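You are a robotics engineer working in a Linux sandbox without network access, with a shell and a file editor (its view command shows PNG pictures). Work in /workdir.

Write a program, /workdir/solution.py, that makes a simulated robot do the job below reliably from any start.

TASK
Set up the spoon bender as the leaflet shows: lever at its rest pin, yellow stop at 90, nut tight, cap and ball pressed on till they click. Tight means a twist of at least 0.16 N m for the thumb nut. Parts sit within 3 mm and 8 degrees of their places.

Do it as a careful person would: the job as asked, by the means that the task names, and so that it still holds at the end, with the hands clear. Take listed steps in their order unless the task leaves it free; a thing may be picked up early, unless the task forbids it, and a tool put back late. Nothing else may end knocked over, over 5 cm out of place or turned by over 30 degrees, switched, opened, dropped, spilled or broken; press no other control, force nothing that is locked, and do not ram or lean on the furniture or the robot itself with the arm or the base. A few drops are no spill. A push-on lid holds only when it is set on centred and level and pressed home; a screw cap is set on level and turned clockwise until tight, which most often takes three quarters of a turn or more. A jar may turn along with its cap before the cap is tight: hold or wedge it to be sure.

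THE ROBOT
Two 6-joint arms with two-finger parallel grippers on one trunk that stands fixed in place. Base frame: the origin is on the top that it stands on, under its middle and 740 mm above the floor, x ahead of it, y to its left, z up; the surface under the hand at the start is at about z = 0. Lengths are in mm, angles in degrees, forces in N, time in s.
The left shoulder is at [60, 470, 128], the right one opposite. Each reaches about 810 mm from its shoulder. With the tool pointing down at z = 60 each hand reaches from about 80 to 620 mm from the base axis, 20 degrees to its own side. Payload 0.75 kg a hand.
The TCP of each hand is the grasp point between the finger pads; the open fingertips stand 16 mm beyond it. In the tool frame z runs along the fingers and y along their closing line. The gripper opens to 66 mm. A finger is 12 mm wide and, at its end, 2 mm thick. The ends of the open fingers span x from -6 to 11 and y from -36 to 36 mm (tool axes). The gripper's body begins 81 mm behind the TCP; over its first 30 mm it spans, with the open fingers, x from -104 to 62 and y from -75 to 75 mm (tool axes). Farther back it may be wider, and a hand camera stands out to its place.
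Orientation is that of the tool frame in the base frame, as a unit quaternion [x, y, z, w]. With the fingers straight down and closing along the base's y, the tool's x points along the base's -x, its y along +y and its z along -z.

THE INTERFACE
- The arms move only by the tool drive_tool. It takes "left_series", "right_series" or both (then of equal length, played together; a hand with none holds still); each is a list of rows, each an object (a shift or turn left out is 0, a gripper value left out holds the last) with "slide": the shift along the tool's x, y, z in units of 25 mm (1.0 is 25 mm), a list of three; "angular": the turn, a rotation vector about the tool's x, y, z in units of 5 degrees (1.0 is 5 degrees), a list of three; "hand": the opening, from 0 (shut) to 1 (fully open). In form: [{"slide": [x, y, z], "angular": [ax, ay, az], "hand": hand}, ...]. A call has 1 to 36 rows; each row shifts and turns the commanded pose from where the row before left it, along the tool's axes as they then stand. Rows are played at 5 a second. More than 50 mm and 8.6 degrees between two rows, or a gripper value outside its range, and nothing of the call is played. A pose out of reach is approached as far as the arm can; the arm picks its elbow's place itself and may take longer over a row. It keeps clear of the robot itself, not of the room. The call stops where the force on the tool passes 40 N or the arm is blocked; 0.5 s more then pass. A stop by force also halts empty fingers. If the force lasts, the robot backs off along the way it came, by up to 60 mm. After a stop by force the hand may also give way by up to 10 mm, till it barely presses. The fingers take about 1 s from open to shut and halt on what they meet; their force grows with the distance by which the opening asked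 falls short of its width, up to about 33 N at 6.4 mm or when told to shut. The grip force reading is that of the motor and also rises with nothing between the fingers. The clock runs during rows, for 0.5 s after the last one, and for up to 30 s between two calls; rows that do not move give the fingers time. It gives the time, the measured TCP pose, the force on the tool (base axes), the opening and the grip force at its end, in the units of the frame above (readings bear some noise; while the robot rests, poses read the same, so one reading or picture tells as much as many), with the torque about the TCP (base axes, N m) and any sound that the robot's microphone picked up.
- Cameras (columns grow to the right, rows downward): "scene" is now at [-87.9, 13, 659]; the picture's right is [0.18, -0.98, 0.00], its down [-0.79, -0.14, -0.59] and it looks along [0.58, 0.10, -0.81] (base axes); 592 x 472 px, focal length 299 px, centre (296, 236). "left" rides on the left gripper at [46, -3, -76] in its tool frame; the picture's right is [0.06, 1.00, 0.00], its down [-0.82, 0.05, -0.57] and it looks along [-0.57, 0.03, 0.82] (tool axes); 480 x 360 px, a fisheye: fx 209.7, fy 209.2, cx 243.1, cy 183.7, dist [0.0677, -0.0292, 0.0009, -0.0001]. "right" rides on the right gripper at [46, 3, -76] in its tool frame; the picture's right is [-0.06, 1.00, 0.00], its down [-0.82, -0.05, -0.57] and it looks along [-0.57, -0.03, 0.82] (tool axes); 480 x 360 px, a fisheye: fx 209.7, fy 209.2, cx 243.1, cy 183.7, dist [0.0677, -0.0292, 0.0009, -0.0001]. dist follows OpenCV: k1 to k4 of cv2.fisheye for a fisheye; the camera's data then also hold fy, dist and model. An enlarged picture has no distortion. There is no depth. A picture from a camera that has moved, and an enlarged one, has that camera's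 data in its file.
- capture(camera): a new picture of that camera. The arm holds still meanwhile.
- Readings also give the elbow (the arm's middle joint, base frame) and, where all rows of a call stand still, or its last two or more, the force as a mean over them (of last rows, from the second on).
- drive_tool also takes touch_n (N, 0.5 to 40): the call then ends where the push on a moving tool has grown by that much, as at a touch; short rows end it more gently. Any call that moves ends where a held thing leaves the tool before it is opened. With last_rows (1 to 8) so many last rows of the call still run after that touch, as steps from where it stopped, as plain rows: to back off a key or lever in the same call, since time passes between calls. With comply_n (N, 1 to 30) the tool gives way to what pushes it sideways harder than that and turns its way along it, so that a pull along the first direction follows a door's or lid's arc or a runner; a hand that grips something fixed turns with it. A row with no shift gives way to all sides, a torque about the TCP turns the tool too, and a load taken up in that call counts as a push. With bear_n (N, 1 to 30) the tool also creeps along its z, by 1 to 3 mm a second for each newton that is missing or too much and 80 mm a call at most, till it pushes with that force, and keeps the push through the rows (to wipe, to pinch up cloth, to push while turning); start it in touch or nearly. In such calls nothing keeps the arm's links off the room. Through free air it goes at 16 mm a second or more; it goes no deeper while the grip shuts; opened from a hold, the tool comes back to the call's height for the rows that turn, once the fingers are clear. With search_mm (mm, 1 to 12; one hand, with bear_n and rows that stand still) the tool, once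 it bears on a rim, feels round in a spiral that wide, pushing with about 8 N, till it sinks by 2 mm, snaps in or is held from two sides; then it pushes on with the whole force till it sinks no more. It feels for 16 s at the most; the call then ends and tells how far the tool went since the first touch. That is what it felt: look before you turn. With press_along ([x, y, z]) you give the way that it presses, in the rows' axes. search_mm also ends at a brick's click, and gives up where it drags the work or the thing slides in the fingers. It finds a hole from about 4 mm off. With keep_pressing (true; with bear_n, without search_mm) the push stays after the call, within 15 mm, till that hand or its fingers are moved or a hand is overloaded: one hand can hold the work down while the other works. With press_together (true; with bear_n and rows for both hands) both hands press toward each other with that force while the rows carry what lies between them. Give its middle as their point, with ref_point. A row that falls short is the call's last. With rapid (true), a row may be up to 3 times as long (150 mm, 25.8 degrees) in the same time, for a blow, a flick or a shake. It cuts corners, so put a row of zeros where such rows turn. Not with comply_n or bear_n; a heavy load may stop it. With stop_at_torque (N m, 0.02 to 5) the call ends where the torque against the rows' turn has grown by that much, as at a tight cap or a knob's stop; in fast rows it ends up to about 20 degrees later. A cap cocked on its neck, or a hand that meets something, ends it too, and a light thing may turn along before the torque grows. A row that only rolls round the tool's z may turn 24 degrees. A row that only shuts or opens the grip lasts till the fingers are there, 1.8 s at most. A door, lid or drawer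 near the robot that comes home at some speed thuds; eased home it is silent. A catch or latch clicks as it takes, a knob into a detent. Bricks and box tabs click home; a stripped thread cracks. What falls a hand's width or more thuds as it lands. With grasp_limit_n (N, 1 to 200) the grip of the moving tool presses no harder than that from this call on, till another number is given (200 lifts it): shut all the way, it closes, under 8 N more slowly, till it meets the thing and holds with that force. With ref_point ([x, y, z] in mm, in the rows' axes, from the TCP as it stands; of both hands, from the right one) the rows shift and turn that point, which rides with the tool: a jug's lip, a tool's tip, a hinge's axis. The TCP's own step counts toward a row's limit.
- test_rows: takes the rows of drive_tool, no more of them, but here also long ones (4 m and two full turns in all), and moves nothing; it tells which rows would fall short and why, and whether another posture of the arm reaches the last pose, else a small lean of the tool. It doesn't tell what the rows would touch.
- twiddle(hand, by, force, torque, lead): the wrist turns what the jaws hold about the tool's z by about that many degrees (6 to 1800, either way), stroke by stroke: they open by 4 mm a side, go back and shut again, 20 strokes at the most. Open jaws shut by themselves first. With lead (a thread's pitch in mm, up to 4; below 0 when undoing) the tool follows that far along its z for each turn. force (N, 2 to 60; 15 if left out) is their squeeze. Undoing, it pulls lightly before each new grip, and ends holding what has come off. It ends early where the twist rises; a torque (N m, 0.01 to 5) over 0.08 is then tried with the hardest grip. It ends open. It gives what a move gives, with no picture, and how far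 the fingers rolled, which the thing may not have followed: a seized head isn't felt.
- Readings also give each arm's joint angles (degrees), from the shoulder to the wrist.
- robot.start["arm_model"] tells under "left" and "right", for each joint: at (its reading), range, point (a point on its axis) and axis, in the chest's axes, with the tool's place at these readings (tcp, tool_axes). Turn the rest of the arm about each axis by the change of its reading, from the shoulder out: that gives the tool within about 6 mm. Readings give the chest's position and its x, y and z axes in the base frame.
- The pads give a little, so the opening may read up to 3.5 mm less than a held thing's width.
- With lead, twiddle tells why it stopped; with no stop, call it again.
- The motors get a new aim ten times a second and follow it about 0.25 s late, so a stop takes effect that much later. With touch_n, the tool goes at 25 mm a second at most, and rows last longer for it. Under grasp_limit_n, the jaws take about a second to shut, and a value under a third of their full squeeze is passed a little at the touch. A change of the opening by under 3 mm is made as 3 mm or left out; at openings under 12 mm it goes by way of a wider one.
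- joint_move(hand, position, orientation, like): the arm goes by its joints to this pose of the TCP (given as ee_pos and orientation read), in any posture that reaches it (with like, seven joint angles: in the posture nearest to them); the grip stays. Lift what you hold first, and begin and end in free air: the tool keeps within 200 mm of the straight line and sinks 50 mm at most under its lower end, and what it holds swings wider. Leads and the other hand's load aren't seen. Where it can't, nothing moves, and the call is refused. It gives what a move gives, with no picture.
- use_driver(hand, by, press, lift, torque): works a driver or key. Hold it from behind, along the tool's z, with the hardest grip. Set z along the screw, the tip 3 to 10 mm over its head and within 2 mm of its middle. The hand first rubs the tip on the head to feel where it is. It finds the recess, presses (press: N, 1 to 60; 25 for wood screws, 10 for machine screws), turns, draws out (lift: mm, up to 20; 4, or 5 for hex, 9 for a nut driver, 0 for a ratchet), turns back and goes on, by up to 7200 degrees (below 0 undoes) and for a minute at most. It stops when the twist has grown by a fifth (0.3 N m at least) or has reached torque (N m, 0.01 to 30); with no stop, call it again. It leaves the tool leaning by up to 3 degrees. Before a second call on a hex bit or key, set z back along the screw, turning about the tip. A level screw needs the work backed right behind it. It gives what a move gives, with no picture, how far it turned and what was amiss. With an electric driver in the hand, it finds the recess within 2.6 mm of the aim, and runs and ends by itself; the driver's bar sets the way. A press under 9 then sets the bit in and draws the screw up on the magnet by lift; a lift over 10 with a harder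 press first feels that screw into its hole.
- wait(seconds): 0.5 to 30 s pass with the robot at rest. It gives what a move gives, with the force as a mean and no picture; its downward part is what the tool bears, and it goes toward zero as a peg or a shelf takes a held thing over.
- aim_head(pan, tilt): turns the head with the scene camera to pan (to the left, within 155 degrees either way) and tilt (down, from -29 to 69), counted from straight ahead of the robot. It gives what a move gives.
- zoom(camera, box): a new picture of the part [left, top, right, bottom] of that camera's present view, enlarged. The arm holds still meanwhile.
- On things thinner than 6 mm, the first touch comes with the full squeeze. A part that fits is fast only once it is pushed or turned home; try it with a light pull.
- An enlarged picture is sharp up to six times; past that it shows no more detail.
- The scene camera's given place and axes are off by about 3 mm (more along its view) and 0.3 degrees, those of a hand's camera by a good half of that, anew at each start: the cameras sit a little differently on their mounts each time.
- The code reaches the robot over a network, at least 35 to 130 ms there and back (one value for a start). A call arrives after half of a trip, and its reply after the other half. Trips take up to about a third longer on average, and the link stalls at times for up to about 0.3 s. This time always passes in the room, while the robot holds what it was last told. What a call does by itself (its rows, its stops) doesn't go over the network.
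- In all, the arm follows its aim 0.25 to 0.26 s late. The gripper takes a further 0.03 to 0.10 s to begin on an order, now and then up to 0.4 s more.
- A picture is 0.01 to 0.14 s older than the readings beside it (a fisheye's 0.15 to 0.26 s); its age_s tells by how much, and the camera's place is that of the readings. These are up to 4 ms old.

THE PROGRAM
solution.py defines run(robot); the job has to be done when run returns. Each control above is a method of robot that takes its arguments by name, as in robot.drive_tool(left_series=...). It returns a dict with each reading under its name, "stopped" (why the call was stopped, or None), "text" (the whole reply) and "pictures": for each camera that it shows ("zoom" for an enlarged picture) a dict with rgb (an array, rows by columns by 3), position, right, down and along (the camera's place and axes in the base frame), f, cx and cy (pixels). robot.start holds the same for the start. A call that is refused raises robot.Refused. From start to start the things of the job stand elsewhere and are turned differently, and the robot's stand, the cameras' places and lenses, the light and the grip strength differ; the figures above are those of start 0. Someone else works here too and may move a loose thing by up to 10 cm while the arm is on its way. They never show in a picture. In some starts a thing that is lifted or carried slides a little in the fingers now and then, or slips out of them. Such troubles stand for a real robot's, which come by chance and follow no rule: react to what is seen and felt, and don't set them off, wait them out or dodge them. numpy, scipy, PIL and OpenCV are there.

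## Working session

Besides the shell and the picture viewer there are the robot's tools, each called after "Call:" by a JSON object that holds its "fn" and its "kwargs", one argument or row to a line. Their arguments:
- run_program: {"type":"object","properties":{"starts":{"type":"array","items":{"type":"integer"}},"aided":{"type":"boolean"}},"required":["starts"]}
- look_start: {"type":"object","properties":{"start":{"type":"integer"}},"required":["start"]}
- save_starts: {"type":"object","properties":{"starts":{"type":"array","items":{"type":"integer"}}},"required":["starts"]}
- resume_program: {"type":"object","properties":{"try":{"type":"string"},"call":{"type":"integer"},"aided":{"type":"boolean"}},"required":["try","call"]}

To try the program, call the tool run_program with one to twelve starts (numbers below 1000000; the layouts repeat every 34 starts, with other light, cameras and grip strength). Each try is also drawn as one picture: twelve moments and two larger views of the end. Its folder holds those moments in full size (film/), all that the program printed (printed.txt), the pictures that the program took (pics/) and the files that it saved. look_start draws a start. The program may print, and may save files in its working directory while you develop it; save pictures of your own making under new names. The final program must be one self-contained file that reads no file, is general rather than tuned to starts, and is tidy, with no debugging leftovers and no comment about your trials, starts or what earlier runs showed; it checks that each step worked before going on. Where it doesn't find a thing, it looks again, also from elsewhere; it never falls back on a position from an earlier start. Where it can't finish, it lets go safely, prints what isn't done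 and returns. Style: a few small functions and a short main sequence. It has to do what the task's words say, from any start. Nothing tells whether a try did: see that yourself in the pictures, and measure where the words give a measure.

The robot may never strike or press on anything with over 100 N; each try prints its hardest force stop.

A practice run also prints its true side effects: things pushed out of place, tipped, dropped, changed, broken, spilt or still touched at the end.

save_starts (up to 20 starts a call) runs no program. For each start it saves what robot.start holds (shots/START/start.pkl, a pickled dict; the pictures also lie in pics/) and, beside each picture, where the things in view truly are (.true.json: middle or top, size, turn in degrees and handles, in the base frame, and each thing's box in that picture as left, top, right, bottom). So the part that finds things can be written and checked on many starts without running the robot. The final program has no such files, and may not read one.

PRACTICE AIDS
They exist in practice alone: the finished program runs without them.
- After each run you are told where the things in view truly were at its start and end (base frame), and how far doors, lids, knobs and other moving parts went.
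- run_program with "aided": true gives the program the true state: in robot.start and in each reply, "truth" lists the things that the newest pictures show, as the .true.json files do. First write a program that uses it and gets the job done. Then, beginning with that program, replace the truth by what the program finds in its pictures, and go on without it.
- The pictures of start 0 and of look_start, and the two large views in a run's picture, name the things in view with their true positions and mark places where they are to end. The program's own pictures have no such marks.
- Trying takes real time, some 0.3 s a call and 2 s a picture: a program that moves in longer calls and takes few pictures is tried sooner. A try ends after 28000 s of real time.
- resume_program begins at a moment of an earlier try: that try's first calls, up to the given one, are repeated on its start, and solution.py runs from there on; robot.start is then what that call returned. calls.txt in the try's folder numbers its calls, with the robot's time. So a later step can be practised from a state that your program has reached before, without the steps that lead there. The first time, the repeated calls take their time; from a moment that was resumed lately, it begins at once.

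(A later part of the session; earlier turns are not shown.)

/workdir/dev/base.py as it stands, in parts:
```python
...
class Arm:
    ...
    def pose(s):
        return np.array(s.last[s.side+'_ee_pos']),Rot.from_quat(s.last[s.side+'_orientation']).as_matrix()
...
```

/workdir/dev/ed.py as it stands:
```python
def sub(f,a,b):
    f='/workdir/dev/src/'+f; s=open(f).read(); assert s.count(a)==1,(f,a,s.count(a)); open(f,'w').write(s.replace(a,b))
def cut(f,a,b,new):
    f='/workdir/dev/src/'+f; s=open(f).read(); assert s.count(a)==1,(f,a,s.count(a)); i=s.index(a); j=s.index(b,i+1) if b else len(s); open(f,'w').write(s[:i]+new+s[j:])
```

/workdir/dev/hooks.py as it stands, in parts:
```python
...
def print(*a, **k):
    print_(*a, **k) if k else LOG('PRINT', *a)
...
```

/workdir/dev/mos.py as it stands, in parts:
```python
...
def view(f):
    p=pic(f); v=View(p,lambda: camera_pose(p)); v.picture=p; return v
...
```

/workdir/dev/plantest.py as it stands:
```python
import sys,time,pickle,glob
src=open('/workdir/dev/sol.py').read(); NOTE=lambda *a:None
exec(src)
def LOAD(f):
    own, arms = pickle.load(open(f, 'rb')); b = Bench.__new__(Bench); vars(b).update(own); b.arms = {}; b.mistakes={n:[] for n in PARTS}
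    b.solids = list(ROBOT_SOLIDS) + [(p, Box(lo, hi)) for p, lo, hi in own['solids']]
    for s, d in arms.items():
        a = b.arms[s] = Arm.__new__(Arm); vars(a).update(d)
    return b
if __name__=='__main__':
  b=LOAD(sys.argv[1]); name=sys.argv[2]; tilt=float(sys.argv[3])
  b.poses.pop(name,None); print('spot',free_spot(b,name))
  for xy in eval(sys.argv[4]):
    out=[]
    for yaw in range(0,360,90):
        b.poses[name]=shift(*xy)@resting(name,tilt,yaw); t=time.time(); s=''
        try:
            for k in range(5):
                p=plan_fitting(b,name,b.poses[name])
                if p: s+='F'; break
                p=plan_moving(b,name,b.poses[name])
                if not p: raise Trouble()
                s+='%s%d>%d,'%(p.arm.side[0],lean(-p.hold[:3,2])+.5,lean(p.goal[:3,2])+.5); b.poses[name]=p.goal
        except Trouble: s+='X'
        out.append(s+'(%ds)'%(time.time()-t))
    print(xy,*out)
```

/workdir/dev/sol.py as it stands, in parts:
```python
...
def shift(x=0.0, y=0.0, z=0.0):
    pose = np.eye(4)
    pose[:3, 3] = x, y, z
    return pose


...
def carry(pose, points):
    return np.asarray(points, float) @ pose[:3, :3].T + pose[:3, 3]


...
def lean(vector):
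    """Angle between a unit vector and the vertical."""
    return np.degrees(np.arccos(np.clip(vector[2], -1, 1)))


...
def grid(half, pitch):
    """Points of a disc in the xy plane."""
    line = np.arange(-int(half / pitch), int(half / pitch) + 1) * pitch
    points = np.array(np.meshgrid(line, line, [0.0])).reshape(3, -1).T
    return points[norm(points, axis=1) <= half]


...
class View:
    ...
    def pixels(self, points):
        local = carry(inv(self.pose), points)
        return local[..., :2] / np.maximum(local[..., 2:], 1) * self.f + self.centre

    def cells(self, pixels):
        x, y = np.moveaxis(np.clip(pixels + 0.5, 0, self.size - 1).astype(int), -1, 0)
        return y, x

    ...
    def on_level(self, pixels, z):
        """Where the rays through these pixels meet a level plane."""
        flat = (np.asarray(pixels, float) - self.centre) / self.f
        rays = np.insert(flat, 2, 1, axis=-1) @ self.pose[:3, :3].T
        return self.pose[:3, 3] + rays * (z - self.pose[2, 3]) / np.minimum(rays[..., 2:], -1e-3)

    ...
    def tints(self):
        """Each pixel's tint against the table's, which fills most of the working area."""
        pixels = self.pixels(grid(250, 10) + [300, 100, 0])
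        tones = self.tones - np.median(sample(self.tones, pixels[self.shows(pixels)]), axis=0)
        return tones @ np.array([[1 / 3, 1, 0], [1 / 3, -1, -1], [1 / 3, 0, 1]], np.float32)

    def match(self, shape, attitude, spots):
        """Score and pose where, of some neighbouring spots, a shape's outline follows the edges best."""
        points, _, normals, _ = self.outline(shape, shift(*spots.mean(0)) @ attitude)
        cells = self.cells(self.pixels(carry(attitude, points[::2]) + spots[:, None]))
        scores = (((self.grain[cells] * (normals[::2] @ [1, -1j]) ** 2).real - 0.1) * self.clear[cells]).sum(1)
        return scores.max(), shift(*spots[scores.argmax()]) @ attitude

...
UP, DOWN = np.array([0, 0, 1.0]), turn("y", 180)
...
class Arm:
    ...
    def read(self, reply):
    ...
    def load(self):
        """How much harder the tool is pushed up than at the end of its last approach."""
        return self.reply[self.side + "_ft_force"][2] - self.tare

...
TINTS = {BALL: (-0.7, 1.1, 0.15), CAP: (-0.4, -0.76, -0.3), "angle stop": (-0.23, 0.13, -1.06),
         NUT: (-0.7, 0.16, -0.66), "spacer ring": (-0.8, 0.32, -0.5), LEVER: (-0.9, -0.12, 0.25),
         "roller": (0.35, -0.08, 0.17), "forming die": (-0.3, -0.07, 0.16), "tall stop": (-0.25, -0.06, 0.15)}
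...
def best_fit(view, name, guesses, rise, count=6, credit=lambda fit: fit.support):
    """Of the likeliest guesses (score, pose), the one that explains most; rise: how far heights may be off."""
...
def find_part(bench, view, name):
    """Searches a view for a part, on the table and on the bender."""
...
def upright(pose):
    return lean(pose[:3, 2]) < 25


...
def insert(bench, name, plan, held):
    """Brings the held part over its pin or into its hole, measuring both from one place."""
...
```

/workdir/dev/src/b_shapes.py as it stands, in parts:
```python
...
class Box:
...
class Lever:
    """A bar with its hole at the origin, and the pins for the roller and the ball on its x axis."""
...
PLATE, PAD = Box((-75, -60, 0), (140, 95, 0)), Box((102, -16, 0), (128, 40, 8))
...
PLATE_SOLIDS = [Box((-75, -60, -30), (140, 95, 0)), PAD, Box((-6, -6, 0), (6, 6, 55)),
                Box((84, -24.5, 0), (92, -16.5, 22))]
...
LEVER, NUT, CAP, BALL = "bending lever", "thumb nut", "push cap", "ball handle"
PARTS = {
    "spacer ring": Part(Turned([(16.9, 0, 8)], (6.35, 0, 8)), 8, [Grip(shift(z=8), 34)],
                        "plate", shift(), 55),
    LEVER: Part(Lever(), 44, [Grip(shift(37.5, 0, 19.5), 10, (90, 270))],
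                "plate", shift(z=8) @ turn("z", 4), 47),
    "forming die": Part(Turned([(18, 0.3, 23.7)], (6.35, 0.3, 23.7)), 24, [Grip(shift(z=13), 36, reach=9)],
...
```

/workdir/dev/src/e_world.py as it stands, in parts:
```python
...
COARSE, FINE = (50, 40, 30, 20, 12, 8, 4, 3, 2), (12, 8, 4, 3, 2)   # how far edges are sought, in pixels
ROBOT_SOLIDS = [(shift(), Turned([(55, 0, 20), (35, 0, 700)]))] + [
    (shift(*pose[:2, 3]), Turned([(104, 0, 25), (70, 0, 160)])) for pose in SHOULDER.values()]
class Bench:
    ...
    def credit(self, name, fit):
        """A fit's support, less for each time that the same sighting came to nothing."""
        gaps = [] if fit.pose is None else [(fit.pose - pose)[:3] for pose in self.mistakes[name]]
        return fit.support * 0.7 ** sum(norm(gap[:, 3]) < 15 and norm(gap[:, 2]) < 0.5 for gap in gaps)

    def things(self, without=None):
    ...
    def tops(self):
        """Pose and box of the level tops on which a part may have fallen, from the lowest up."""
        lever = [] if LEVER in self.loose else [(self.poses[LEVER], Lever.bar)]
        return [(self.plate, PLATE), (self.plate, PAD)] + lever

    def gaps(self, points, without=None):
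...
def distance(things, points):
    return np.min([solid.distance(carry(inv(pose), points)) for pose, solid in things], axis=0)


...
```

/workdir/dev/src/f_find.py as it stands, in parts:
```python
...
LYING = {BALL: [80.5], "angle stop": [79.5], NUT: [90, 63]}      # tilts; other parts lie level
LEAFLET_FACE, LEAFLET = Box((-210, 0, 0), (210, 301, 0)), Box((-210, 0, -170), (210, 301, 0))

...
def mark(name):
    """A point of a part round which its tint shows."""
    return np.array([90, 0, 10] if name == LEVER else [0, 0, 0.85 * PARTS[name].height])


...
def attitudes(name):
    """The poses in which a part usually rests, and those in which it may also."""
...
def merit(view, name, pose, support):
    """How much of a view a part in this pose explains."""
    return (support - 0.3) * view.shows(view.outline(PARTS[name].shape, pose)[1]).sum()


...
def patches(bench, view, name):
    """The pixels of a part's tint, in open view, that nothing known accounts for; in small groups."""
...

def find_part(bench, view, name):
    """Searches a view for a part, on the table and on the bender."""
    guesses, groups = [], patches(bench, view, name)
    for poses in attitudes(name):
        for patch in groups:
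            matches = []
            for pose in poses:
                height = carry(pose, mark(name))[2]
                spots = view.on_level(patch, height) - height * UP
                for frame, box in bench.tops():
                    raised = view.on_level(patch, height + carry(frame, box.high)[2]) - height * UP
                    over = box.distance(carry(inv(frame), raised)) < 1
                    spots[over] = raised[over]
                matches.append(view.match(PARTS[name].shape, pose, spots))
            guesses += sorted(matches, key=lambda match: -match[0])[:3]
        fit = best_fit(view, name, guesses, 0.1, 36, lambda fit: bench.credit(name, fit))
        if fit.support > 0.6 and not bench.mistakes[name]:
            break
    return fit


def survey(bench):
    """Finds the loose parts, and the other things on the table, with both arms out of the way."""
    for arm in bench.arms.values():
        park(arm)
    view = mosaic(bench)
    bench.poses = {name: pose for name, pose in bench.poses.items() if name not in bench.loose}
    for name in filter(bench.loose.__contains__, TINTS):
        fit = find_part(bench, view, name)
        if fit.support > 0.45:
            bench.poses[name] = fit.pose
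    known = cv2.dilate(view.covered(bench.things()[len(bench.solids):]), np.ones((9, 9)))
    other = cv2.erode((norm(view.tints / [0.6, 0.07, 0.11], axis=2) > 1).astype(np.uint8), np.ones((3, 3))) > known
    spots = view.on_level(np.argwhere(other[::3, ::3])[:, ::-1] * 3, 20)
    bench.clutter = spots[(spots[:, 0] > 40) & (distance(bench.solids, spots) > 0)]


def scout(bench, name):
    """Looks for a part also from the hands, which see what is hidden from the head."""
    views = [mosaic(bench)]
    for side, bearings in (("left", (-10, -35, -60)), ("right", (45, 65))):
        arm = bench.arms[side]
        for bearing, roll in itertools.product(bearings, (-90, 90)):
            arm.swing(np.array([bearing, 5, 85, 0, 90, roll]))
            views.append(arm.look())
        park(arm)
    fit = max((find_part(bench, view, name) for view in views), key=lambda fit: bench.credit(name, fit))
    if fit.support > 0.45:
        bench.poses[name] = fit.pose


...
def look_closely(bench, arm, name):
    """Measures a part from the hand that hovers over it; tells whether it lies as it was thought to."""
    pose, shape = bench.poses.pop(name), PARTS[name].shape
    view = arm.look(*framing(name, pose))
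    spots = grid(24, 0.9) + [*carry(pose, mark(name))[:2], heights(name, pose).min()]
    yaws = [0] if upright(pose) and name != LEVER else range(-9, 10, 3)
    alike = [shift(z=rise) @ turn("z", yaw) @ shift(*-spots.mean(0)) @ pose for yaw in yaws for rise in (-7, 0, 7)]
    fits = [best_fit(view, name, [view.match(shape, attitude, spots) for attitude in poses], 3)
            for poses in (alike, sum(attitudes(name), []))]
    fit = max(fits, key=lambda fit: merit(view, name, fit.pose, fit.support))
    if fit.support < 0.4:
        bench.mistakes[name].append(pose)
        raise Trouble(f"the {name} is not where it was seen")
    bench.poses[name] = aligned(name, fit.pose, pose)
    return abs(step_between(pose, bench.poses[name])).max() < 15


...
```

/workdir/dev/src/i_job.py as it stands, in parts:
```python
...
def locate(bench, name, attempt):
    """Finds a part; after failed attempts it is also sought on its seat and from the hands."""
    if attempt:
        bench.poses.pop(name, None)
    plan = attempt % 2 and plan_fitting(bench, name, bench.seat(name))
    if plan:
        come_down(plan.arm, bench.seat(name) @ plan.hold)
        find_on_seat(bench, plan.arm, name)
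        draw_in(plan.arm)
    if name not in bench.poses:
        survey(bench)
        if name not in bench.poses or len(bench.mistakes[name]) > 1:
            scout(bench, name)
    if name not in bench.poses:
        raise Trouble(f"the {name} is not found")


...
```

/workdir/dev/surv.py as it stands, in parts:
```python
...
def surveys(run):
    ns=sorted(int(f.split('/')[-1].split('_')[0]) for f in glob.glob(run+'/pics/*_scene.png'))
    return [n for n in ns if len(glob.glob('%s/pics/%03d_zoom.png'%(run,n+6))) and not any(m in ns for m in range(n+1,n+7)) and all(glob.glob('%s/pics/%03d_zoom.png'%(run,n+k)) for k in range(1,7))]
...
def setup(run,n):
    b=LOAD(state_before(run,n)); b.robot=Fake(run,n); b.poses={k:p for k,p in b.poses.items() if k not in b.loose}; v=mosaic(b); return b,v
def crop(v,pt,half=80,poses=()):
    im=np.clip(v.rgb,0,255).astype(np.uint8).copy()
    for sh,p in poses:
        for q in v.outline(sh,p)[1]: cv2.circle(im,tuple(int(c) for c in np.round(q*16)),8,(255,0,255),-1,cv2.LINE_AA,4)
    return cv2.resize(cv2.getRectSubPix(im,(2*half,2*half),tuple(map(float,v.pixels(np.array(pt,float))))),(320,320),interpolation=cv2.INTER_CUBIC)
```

```bash
cd /workdir; export OMP_NUM_THREADS=1 OPENBLAS_NUM_THREADS=1; nproc; python3 - <<'E'
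import glob,re,collections
d=collections.defaultdict(list)
for r in sorted(glob.glob('runs/02[5-7]*')):
    L=open(r+'/log.txt').read().split('\n')
    for i,l in enumerate(L):
        if l.startswith('=='): name=re.match(r'== (.*) \d+ t',l).group(1)
        if l.strip().startswith('moved'):
            s=[float(x.split()[-1]) for x in L[i-2:i] if x.strip().startswith('close')]
            d[name].append('%.2f%s'%(max(s),'R' if 'REPLAN' in l else ''))
for k,v in d.items(): print(k,*sorted(v))
E
cat > dev/survall.py <<'E'
"""first surveys of runs against the truth: python3 dev/survall.py RUN..."""
from surv import *
for run in sys.argv[1:]:
    s=int(run.split('start')[-1]); n=surveys(run)[0]
    try: t=json.load(open('/workdir/shots/%d/pics/000_scene.true.json'%s))
    except FileNotFoundError: continue
    t=t['things'] if isinstance(t,dict) else t; t={x['name']:x for x in t}
    b,v=setup(run,n); out=[]; t0=time.time()
    for name in TINTS:
        f=find_part(b,v,name)
        if f.pose is None: out.append(name.split()[0][:4]+' none'); continue
        if f.support>float(os.environ.get('TH',0.45)): b.poses[name]=f.pose
        c=carry(f.pose,[71.5,0,22] if name==LEVER else [0,0,PARTS[name].height/2]); e=norm(c-t[name]['centre']) if name in t else -1
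        out.append('%s %.2f%s'%(name.split()[0][:4],f.support,' e%.0f!!'%e if e>14 or e<0 or abs(lean(f.pose[:3,2])-t[name]['tilt'])>12 else ''))
    print(run[-11:],' | '.join(out),'t%.0f'%(time.time()-t0))
E
sed -i 's/^from surv import \*/import os\nfrom surv import */' dev/survall.py; ls -d runs/02[2-7]* | xargs -P 4 -n 3 python3 dev/survall.py
```

```text
1
push cap 0.43 0.70 0.75 0.81 0.81 0.83 0.83 0.84 0.84 0.84 0.86 0.86 0.87 0.89 0.89 0.89 0.90 0.90 0.90 0.91 0.91 0.91 0.92 0.92 0.92 0.92 0.94 0.94
spacer ring 0.69 0.70 0.71 0.73 0.74 0.75 0.75 0.76 0.84 0.85 0.86 0.86 0.93
bending lever 0.68 0.75 0.75 0.76 0.79 0.79 0.79 0.83 0.83 0.84 0.85 0.86
forming die 0.47R 0.52R 0.58 0.59 0.62 0.65 0.66 0.74 0.75 0.77 0.82 0.83 0.88 0.89 0.92
thumb nut 0.65 0.69 0.71 0.73 0.74 0.74 0.74 0.74 0.78 0.78 0.79 0.83
roller 0.81 0.83 0.88 0.91 0.93 0.93 0.95 0.95 0.95 0.95 0.98
ball handle 0.39 0.39 0.49 0.78 0.84 0.84 0.85 0.87 0.88 0.89 0.89 0.89 0.90 0.90 0.91 0.91 0.93 0.93 0.95 0.96 0.98 1.00 1.00 1.00
angle stop 0.60 0.60 0.63 0.70 0.74 0.75 0.82 0.84 0.87 0.87 0.90 0.91 0.91 0.92 0.92 0.92 0.93 0.95 0.96 0.99
tall stop 0.53 0.64 0.68R 0.70 0.74 0.74 0.74 0.76 0.77 0.80 0.81 0.81 0.84 0.84 0.86 0.86 0.87 0.87 0.88 0.89 0.89R 0.92
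026_start12 ball 0.83 | push 0.98 | angl 0.79 | thum 0.91 | spac 0.91 | bend 0.90 | roll 0.87 | form 0.76 | tall 0.77 t46
/026_start5 ball 0.85 | push 0.98 | angl 0.90 | thum 0.90 | spac 0.88 | bend 0.92 | roll 0.89 | form 0.72 | tall 0.82 t47
/026_start6 ball 0.72 | push 0.95 | angl 0.92 | thum 0.89 | spac 0.90 | bend 0.90 | roll 0.85 | form 0.78 | tall 0.76 t51
/022_start1 ball 0.72 | push 0.97 | angl 0.87 | thum 0.94 | spac 0.91 | bend 0.90 | roll 0.87 | form 0.87 | tall 0.75 t55
/022_start2 ball 0.75 | push 0.95 | angl 0.81 | thum 0.88 | spac 0.90 | bend 0.90 | roll 0.87 | form 0.70 | tall 0.72 t45
/023_start0 ball 0.48 | push 0.98 | angl 0.78 | thum 0.91 | spac 0.92 | bend 0.85 | roll 0.82 | form 0.84 | tall 0.84 t45
/026_start8 ball 0.87 | push 1.00 | angl 0.78 | thum 0.90 | spac 0.90 | bend 0.88 | roll 0.82 | form 0.84 | tall 0.84 t44
027_start11 ball 0.71 | push 1.00 | angl 0.74 | thum 0.92 | spac 0.84 | bend 0.93 | roll 0.78 | form 0.84 | tall 0.76 t51
027_start13 ball 0.65 | push 0.97 | angl 0.82 | thum 0.98 | spac 0.91 | bend 0.90 | roll 0.64 e229!! | form 0.90 | tall 0.81 t54
/023_start2 ball 0.69 | push 0.98 | angl 0.81 | thum 0.90 | spac 0.84 | bend 0.92 | roll 0.95 | form 0.72 | tall 0.75 t44
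/023_start3 ball 0.81 | push 0.97 | angl 0.92 | thum 0.92 | spac 0.97 | bend 0.95 | roll 0.79 | form 0.86 | tall 0.82 t52
/023_start4 ball 0.90 | push 0.97 | angl 0.90 | thum 0.93 | spac 0.93 | bend 0.91 | roll 0.89 | form 0.86 | tall 0.88 t55
/027_start9 ball 0.72 | push 0.97 | angl 0.73 | thum 0.91 | spac 0.88 | bend 0.93 | roll 0.86 | form 0.86 | tall 0.83 t24
027_start14 ball 0.76 | push 0.97 | angl 0.91 | thum 0.92 | spac 0.93 | bend 0.97 | roll 0.88 | form 0.85 | tall 0.89 t29
/027_start5 ball 0.88 | push 0.97 | angl 0.90 | thum 0.93 | spac 0.92 | bend 0.91 | roll 0.86 | form 0.59 e252!! | tall 0.83 t23
/027_start7 ball 0.76 | push 0.98 | angl 0.95 | thum 0.90 | spac 0.90 | bend 0.93 | roll 0.88 | form 0.85 | tall 0.82 t20Traceback (most recent call last):
  File "/workdir/dev/survall.py", line 5, in <module>
    s=int(run.split('start')[-1]); n=surveys(run)[0]
                                     ~~~~~~~~~~~~^^^
IndexError: list index out of range
```

```bash
cd /workdir; export OMP_NUM_THREADS=1 OPENBLAS_NUM_THREADS=1; cat > /tmp/a.py <<'E'
import sys; sys.path.insert(0,'/workdir/dev')
from surv import *
ims=[]
for run,name,pt,bad in (('runs/027_start5','forming die',(392,93,12),(323,-161,18)),('runs/027_start13','roller',(393,138,12),(210,12,13))):
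    n=surveys(run)[0]; b,v=setup(run,n)
    for k in TINTS:
        if k==name: break
        b.poses[k]=find_part(b,v,k).pose
    f=find_part(b,v,name)
    g=best_fit(v,name,[v.match(PARTS[name].shape,np.eye(4),grid(10,1)+[*pt[:2],0])],0.1)
    print(name,f.support,g.support,g.pose[:3,3], v.tints[v.cells(v.pixels(carry(g.pose,[[10,0,24],[-10,0,24],[0,10,24],[0,-10,24]])))], TINTS[name])
    ims.append(np.hstack([crop(v,pt,50),crop(v,pt,50,[(PARTS[name].shape,g.pose)]),crop(v,bad,50,[(PARTS[name].shape,f.pose)])]))
cv2.imwrite('view/m.png',np.vstack(ims)[...,::-1])
E
python3 /tmp/a.py
```

```text
forming die 0.5895522388059702 0.7238805970149254 [ 3.85784366e+02  9.01555246e+01 -1.48919993e-03] [[-0.10652272 -0.06474161  0.16194582]
 [-0.14555201 -0.06777048  0.16392708]
 [-0.11997542 -0.06310797  0.16109991]
 [-0.12744474 -0.06644201  0.15841675]] (-0.3, -0.07, 0.16)
roller 0.6428571428571429 0.7657657657657657 [ 3.93032908e+02  1.41668427e+02 -9.08949208e-04] [[ 0.34033522 -0.08081198  0.1682601 ]
 [ 0.3156632  -0.07868195  0.17257309]
 [ 0.34008455 -0.07773733  0.17526388]
 [ 0.34740084 -0.08157492  0.1692729 ]] (0.35, -0.08, 0.17)
```

View /workdir/view/m.png

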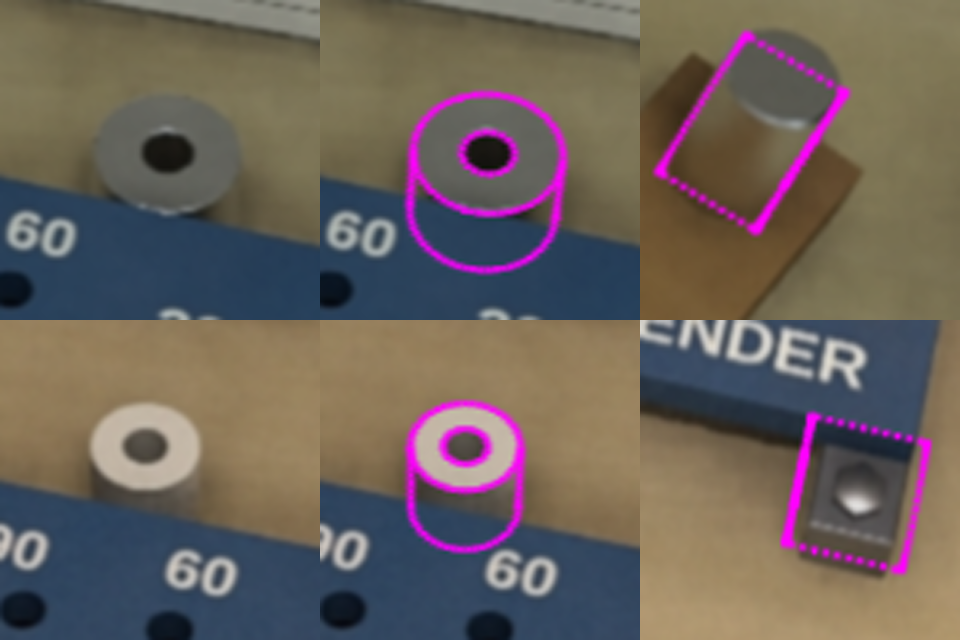

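```bash
cd /workdir; export OMP_NUM_THREADS=1 OPENBLAS_NUM_THREADS=1
python3 - <<'E'
import sys; sys.path.insert(0,'dev')
from ed import *
sub('e_world.py','''        """A fit's support, less for each time that the same sighting came to nothing."""
        gaps = [] if fit.pose is None else [(fit.pose - pose)[:3] for pose in self.mistakes[name]]
        return fit.support * 0.7 ** sum(norm(gap[:, 3]) < 15 and norm(gap[:, 2]) < 0.5 for gap in gaps)
''','''        """A fit's support, less for an odd attitude and for each time that the same sighting came to nothing."""
        if fit.pose is None:
            return 0
        gaps = [(fit.pose - pose)[:3] for pose in self.mistakes[name]]
        repeats = sum(norm(gap[:, 3]) < 15 and norm(gap[:, 2]) < 0.5 for gap in gaps)
        return fit.support * 0.7 ** repeats * (1 if name == BALL or upright(fit.pose) else 0.88)
''')
sub('e_world.py','''        """Pose and box of the level tops on which a part may have fallen, from the lowest up."""
        lever = [] if LEVER in self.loose else [(self.poses[LEVER], Lever.bar)]
        return [(self.plate, PLATE), (self.plate, PAD)] + lever
''','''        """Pose and box of the level tops on which a part may lie."""
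        lever = [] if LEVER in self.loose else [(self.poses[LEVER], Lever.bar)]
        return [(shift(), TABLE), (self.plate, PLATE_SOLIDS[0]), (self.plate, PAD)] + lever
''')
sub('e_world.py','''ROBOT_SOLIDS = [''','''TABLE = Box((-200, -900, -40), (900, 900, 0))
ROBOT_SOLIDS = [''')
cut('f_find.py','def find_part(bench, view, name):','def survey(bench):','''def stands(bench, view, pixels, height):
    """For each level top, the spots on it over which a point at some height would show in these pixels."""
    for frame, box in bench.tops():
        spots = view.on_level(pixels, height + carry(frame, box.high)[2]) - height * UP
        spots = spots[(box.distance(carry(inv(frame), spots)) < 1) & (distance(bench.tops(), spots + UP) > 0)]
        if len(spots):
            yield spots


def find_part(bench, view, name):
    """Searches a view for a part, on the table and on the bender."""
    guesses, groups = [], patches(bench, view, name)
    for poses in attitudes(name):
        for patch in groups:
            matches = [view.match(PARTS[name].shape, pose, spots) for pose in poses
                       for spots in stands(bench, view, patch, carry(pose, mark(name))[2])]
            guesses += sorted(matches, key=lambda match: -match[0])[:3]
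        fit = best_fit(view, name, guesses, 0.1, 36, lambda fit: bench.credit(name, fit))
        if fit.support > SURE and not bench.mistakes[name]:
            break
    return fit


''')
sub('f_find.py','''        if fit.support > 0.45:
            bench.poses[name] = fit.pose
    known =''','''        if bench.credit(name, fit) > SURE:
            bench.poses[name] = fit.pose
    known =''')
sub('f_find.py','''LEAFLET_FACE, LEAFLET =''','''SURE, LIKELY = 0.62, 0.45                                        # supports of a fit
LEAFLET_FACE, LEAFLET =''')
sub('f_find.py','''key=lambda fit: bench.credit(name, fit))
    if fit.support > 0.45:''','''key=lambda fit: bench.credit(name, fit))
    if fit.support > LIKELY:''')
sub('f_find.py','''    if fit.support > 0.45:
        bench.poses[name] = bench.seat''','''    if fit.support > LIKELY:
        bench.poses[name] = bench.seat''')
sub('f_find.py','''    fits = [best_fit(view, name, [view.match(shape, attitude, spots) for attitude in poses], 3)
            for poses in (alike, sum(attitudes(name), []))]
    fit = max(fits, key=lambda fit: merit(view, name, fit.pose, fit.support))
    if fit.support < 0.4:''','''    same, other = (best_fit(view, name, [view.match(shape, attitude, spots) for attitude in poses], 3)
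                   for poses in (alike, sum(attitudes(name), [])))
    fit = max(same, other._replace(support=0.8 * other.support),
              key=lambda fit: merit(view, name, fit.pose, fit.support))
    if fit.support < LIKELY:''')
sub('i_job.py','''        if name not in bench.poses or len(bench.mistakes[name]) > 1:
            scout(bench, name)
''','''    if name not in bench.poses:
        scout(bench, name)
''')
E
dev/build.sh dev/none.py; python3 dev/survall.py runs/027_start5 runs/027_start13 runs/026_start8 runs/027_start14; python3 dev/closetest.py '027_start13'; grep -B3 -A1 REPLAN runs/027_start13/log.txt
```

```text
/027_start5 ball 0.88 | push 0.97 | angl 0.90 | thum 0.93 | spac 0.92 | bend 0.91 | roll 0.86 | form 0.72 | tall 0.83 t23
027_start13 ball 0.65 | push 0.97 | angl 0.82 | thum 0.98 | spac 0.91 | bend 0.90 | roll 0.77 | form 0.90 | tall 0.81 t24
/026_start8 ball 0.87 | push 1.00 | angl 0.78 | thum 0.90 | spac 0.90 | bend 0.88 | roll 0.82 | form 0.84 | tall 0.84 t22
027_start14 ball 0.76 | push 0.97 | angl 0.91 | thum 0.92 | spac 0.93 | bend 0.97 | roll 0.88 | form 0.85 | tall 0.89 t30
27_start13 17 max t 3.7
v53 roller 0.32 none
v93 ball handle 0.84 [ 0.6 -0.6 -1.9  0.   0.  -0. ]
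== tall stop 0 t 1210.8
  close v116 sup 0.68
  close v116 sup 0.68
  moved [-1.47  4.73 57.98] [-136.66 -117.14   -0.  ] REPLAN
  close v117 sup 0.36
  close v117 sup 0.89
  moved [  0.75   1.08 -61.26] [158.11 -85.99   0.  ] REPLAN
  close v118 sup 0.76
```

Call:
{"fn": "run_program", "kwargs": {
  "starts": [15,16,17,18,19,12],
  "aided": true
}}

```text
start 15: the program ran to its end; ended at 1178 s after 752 calls; force stops 0; side effects: none; picture: runs/028_start15/film.png
truly, at the start (base frame, mm): spacer ring middle [400.0, 112.0, 4.0], turned 50.0 degrees; bending lever middle [286.0, -53.0, 22.0], turned 2.0 degrees; forming die middle [377.0, 286.0, 12.0], turned -13.0 degrees; roller middle [245.0, 357.0, 12.0], turned -31.0 degrees; tall stop middle [526.0, -157.0, 29.0], turned 85.0 degrees; angle stop middle [326.0, -155.0, 21.0], turned 138.0 degrees; thumb nut middle [353.0, 384.0, 12.0], turned 129.0 degrees; push cap middle [212.0, -97.0, 8.0], turned -74.0 degrees; ball handle middle [165.0, 106.0, 15.0], turned 119.0 degrees; short stop rack middle [410.0, -140.0, 10.0], turned -90.0 degrees; short tube middle [310.0, -220.0, 10.0], turned 0.0 degrees; leaflet middle [559.0, 100.0, 133.0], turned -90.0 degrees; short tube middle [430.0, -220.0, 10.0], turned 0.0 degrees; long tube middle [350.0, -280.0, 10.0], turned 0.0 degrees; long tube middle [330.0, -340.0, 10.0], turned 0.0 degrees
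truly, at the end (base frame, mm): spacer ring middle [275.0, 130.0, 34.0], turned 80.0 degrees; bending lever middle [275.0, 59.0, 60.0], turned -90.0 degrees; forming die middle [275.0, 130.0, 60.0], turned 15.0 degrees; roller middle [275.0, 93.0, 60.0], turned -1.0 degrees; tall stop middle [239.0, 172.0, 43.0], turned 26.0 degrees; angle stop middle [336.0, 152.0, 35.0], turned 78.0 degrees; thumb nut middle [275.0, 130.0, 85.0], turned 172.0 degrees; push cap middle [275.0, 93.0, 81.0], turned -133.0 degrees; ball handle middle [275.0, -15.0, 73.0], turned 134.0 degrees; long tube middle [330.0, -340.0, 10.0], turned 0.0 degrees; long tube middle [350.0, -280.0, 10.0], turned 0.0 degrees; short tube middle [310.0, -220.0, 10.0], turned 0.0 degrees; leaflet middle [574.0, -540.0, 133.0], turned -90.0 degrees; short tube middle [430.0, -220.0, 10.0], turned 0.0 degrees; clamp bar middle [320.0, -740.0, 6.0], turned -90.0 degrees; short stop rack middle [410.0, -140.0, 10.0], turned -90.0 degrees

start 16: the program ran to its end; ended at 1054 s after 697 calls; force stops 0; side effects: none; picture: runs/028_start16/film.png
truly, at the start (base frame, mm): spacer ring middle [199.0, 17.0, 4.0], turned -110.0 degrees; bending lever middle [396.0, -81.0, 22.0], turned -4.0 degrees; forming die middle [361.0, 288.0, 12.0], turned -127.0 degrees; roller middle [124.0, 282.0, 12.0], turned 56.0 degrees; tall stop middle [643.0, -145.0, 29.0], turned -3.0 degrees; angle stop middle [387.0, -183.0, 21.0], turned -51.0 degrees; thumb nut middle [325.0, 398.0, 12.0], turned -141.0 degrees; push cap middle [260.0, -168.0, 8.0], turned 147.0 degrees; ball handle middle [226.0, 131.0, 15.0], turned -131.0 degrees; long tube middle [380.0, -340.0, 10.0], turned 0.0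 degrees; leaflet middle [624.0, -540.0, 133.0], turned -90.0 degrees; long tube middle [400.0, -280.0, 10.0], turned 0.0 degrees; short tube middle [360.0, -220.0, 10.0], turned 0.0 degrees; clamp bar middle [370.0, -740.0, 6.0], turned -90.0 degrees; short tube middle [480.0, -220.0, 10.0], turned 0.0 degrees; locating stop middle [442.0, -807.0, 29.0], turned -90.0 degrees
truly, at the end (base frame, mm): spacer ring middle [325.0, 130.0, 34.0], turned 153.0 degrees; bending lever middle [324.0, 58.0, 60.0], turned -91.0 degrees; forming die middle [325.0, 130.0, 60.0], turned -7.0 degrees; roller middle [325.0, 93.0, 60.0], turned -156.0 degrees; tall stop middle [289.0, 172.0, 43.0], turned 116.0 degrees; angle stop middle [386.0, 152.0, 35.0], turned -81.0 degrees; thumb nut middle [325.0, 130.0, 85.0], turned 48.0 degrees; push cap middle [325.0, 93.0, 81.0], turned 173.0 degrees; ball handle middle [323.0, -15.0, 73.0], turned 157.0 degrees; long tube middle [380.0, -340.0, 10.0], turned 0.0 degrees; long tube middle [400.0, -280.0, 10.0], turned 0.0 degrees; short tube middle [360.0, -220.0, 10.0], turned 0.0 degrees; short tube middle [480.0, -220.0, 10.0], turned 0.0 degrees; leaflet middle [624.0, -540.0, 133.0], turned -90.0 degrees; clamp bar middle [370.0, -740.0, 6.0], turned -90.0 degrees; short stop rack middle [460.0, -140.0, 10.0], turned -90.0 degrees

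start 17: the program ran to its end; ended at 981 s after 699 calls; force stops 0; side effects: none; picture: runs/028_start17/film.png
truly, at the start (base frame, mm): spacer ring middle [402.0, 310.0, 4.0], turned 92.0 degrees; bending lever middle [344.0, -6.0, 22.0], turned 8.0 degrees; forming die middle [446.0, 446.0, 12.0], turned 79.0 degrees; roller middle [215.0, 122.0, 12.0], turned -67.0 degrees; tall stop middle [477.0, -32.0, 29.0], turned 63.0 degrees; angle stop middle [338.0, -72.0, 21.0], turned -102.0 degrees; thumb nut middle [248.0, 382.0, 12.0], turned -66.0 degrees; push cap middle [303.0, -121.0, 8.0], turned -36.0 degrees; ball handle middle [180.0, -25.0, 15.0], turned 11.0 degrees; leaflet middle [624.0, -490.0, 133.0], turned -90.0 degrees; long tube middle [380.0, -290.0, 10.0], turned 0.0 degrees; clamp bar middle [370.0, -690.0, 6.0], turned -90.0 degrees; long tube middle [400.0, -230.0, 10.0], turned 0.0 degrees; locating stop middle [442.0, -757.0, 29.0], turned -90.0 degrees; locating stop middle [498.0, -757.0, 29.0], turned -90.0 degrees; short tube middle [360.0, -170.0, 10.0], turned 0.0 degrees
truly, at the end (base frame, mm): spacer ring middle [325.0, 180.0, 34.0], turned 3.0 degrees; bending lever middle [324.0, 108.0, 60.0], turned -90.0 degrees; forming die middle [325.0, 180.0, 60.0], turned 82.0 degrees; roller middle [325.0, 143.0, 60.0], turned 21.0 degrees; tall stop middle [289.0, 222.0, 43.0], turned -58.0 degrees; angle stop middle [386.0, 202.0, 35.0], turned -12.0 degrees; thumb nut middle [325.0, 180.0, 85.0], turned -121.0 degrees; push cap middle [324.0, 143.0, 81.0], turned 148.0 degrees; ball handle middle [324.0, 35.0, 73.0], turned 99.0 degrees; long tube middle [380.0, -290.0, 10.0], turned 0.0 degrees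; long tube middle [400.0, -230.0, 10.0], turned 0.0 degrees; clamp bar middle [370.0, -690.0, 6.0], turned -90.0 degrees; leaflet middle [624.0, -490.0, 133.0], turned -90.0 degrees; short tube middle [360.0, -170.0, 10.0], turned 0.0 degrees; short tube middle [480.0, -170.0, 10.0], turned 0.0 degrees; locating stop middle [442.0, -757.0, 29.0], turned -90.0 degrees

start 18: the program ran to its end; ended at 1024 s after 697 calls; force stops 0; side effects: none; picture: runs/028_start18/film.png
truly, at the start (base frame, mm): spacer ring middle [247.0, 392.0, 4.0], turned -110.0 degrees; bending lever middle [266.0, 49.0, 22.0], turned -6.0 degrees; forming die middle [151.0, 291.0, 12.0], turned 75.0 degrees; roller middle [306.0, 364.0, 12.0], turned 63.0 degrees; tall stop middle [398.0, 26.0, 29.0], turned -120.0 degrees; angle stop middle [297.0, -67.0, 21.0], turned 105.0 degrees; thumb nut middle [384.0, 419.0, 12.0], turned 24.0 degrees; push cap middle [285.0, -26.0, 8.0], turned 12.0 degrees; ball handle middle [407.0, 194.0, 15.0], turned -51.0 degrees; leaflet middle [574.0, -440.0, 133.0], turned -90.0 degrees; clamp bar middle [320.0, -640.0, 6.0], turned -90.0 degrees; locating stop middle [392.0, -707.0, 29.0], turned -90.0 degrees; locating stop middle [448.0, -707.0, 29.0], turned -90.0 degrees; long tube middle [330.0, -240.0, 10.0], turned 0.0 degrees; square stop rack middle [420.0, -735.0, 12.0], turned -90.0 degrees; locating stop middle [392.0, -763.0, 29.0], turned -90.0 degrees
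truly, at the end (base frame, mm): spacer ring middle [275.0, 230.0, 34.0], turned 100.0 degrees; bending lever middle [274.0, 158.0, 60.0], turned -90.0 degrees; forming die middle [275.0, 230.0, 60.0], turned -109.0 degrees; roller middle [274.0, 192.0, 60.0], turned -167.0 degrees; tall stop middle [239.0, 272.0, 43.0], turned 64.0 degrees; angle stop middle [336.0, 252.0, 35.0], turned -135.0 degrees; thumb nut middle [275.0, 230.0, 85.0], turned -150.0 degrees; push cap middle [274.0, 193.0, 81.0], turned -14.0 degrees; ball handle middle [274.0, 85.0, 73.0], turned 89.0 degrees; leaflet middle [574.0, -440.0, 133.0], turned -90.0 degrees; long tube middle [330.0, -240.0, 10.0], turned 0.0 degrees; clamp bar middle [320.0, -640.0, 6.0], turned -90.0 degrees; long tube middle [350.0, -180.0, 10.0], turned 0.0 degrees; locating stop middle [392.0, -707.0, 29.0], turned -90.0 degrees; locating stop middle [448.0, -707.0, 29.0], turned -90.0 degrees; leaflet middle [559.0, 200.0, 133.0], turned -90.0 degrees

start 19: the program ran to its end; ended at 1360 s after 848 calls; force stops 1, the hardest at 48 N; side effects: none; picture: runs/028_start19/film.png
truly, at the start (base frame, mm): spacer ring middle [105.0, 11.0, 4.0], turned 168.0 degrees; bending lever middle [306.0, -65.0, 22.0], turned 0.0 degrees; forming die middle [377.0, 292.0, 12.0], turned -41.0 degrees; roller middle [427.0, -58.0, 12.0], turned -10.0 degrees; tall stop middle [551.0, -146.0, 29.0], turned -23.0 degrees; angle stop middle [321.0, -121.0, 21.0], turned 69.0 degrees; thumb nut middle [202.0, 279.0, 12.0], turned 48.0 degrees; push cap middle [276.0, -124.0, 8.0], turned 36.0 degrees; ball handle middle [410.0, 65.0, 15.0], turned 67.0 degrees; short stop rack middle [410.0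, -140.0, 10.0], turned -90.0 degrees; short tube middle [310.0, -220.0, 10.0], turned 0.0 degrees; short tube middle [430.0, -220.0, 10.0], turned 0.0 degrees; leaflet middle [560.0, 112.0, 133.0], turned -90.0 degrees; long tube middle [350.0, -280.0, 10.0], turned 0.0 degrees; long tube middle [330.0, -340.0, 10.0], turned 0.0 degrees
truly, at the end (base frame, mm): spacer ring middle [275.0, 130.0, 34.0], turned -74.0 degrees; bending lever middle [274.0, 59.0, 60.0], turned -91.0 degrees; forming die middle [275.0, 130.0, 60.0], turned 16.0 degrees; roller middle [275.0, 93.0, 60.0], turned -71.0 degrees; tall stop middle [239.0, 172.0, 43.0], turned -168.0 degrees; angle stop middle [336.0, 152.0, 35.0], turned -22.0 degrees; thumb nut middle [275.0, 130.0, 85.0], turned -101.0 degrees; push cap middle [275.0, 93.0, 81.0], turned 97.0 degrees; ball handle middle [274.0, -15.0, 73.0], turned 41.0 degrees; long tube middle [330.0, -340.0, 10.0], turned 0.0 degrees; long tube middle [350.0, -280.0, 10.0], turned 0.0 degrees; short tube middle [310.0, -220.0, 10.0], turned 0.0 degrees; leaflet middle [574.0, -540.0, 133.0], turned -90.0 degrees; short tube middle [430.0, -220.0, 10.0], turned 0.0 degrees; clamp bar middle [320.0, -740.0, 6.0], turned -90.0 degrees; short stop rack middle [410.0, -140.0, 10.0], turned -90.0 degrees

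start 12: the program ran to its end; ended at 1756 s after 970 calls; force stops 0; side effects: none; picture: runs/028_start12/film.png
truly, at the start (base frame, mm): spacer ring middle [188.0, 165.0, 4.0], turned -137.0 degrees; bending lever middle [303.0, -123.0, 22.0], turned 176.0 degrees; forming die middle [464.0, 108.0, 12.0], turned -71.0 degrees; roller middle [442.0, 270.0, 12.0], turned 129.0 degrees; tall stop middle [483.0, -142.0, 33.0], turned -88.0 degrees; angle stop middle [433.0, -144.0, 25.0], turned -88.0 degrees; thumb nut middle [382.0, 302.0, 12.0], turned 15.0 degrees; push cap middle [185.0, -109.0, 8.0], turned 68.0 degrees; ball handle middle [578.0, -140.0, 15.0], turned 68.0 degrees; short tube middle [360.0, -220.0, 10.0], turned 0.0 degrees; short stop rack middle [458.0, -143.0, 10.0], turned -88.0 degrees; long tube middle [400.0, -280.0, 10.0], turned 0.0 degrees; short tube middle [480.0, -220.0, 10.0], turned 0.0 degrees; long tube middle [380.0, -340.0, 10.0], turned 0.0 degrees; leaflet middle [624.0, 112.0, 133.0], turned -91.0 degrees
truly, at the end (base frame, mm): spacer ring middle [325.0, 130.0, 34.0], turned -168.0 degrees; bending lever middle [324.0, 58.0, 60.0], turned -91.0 degrees; forming die middle [325.0, 130.0, 60.0], turned 14.0 degrees; roller middle [325.0, 93.0, 60.0], turned 96.0 degrees; tall stop middle [289.0, 172.0, 43.0], turned 33.0 degrees; angle stop middle [386.0, 152.0, 35.0], turned -118.0 degrees; thumb nut middle [325.0, 130.0, 85.0], turned 22.0 degrees; push cap middle [325.0, 93.0, 81.0], turned -82.0 degrees; ball handle middle [324.0, -15.0, 73.0], turned 123.0 degrees; long tube middle [380.0, -340.0, 10.0], turned 0.0 degrees; long tube middle [400.0, -280.0, 10.0], turned 0.0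 degrees; short tube middle [360.0, -220.0, 10.0], turned 0.0 degrees; short tube middle [480.0, -220.0, 10.0], turned 0.0 degrees; leaflet middle [624.0, -540.0, 133.0], turned -90.0 degrees; short stop rack middle [449.0, -148.0, 10.0], turned -88.0 degrees; clamp bar middle [370.0, -740.0, 6.0], turned -90.0 degrees
```

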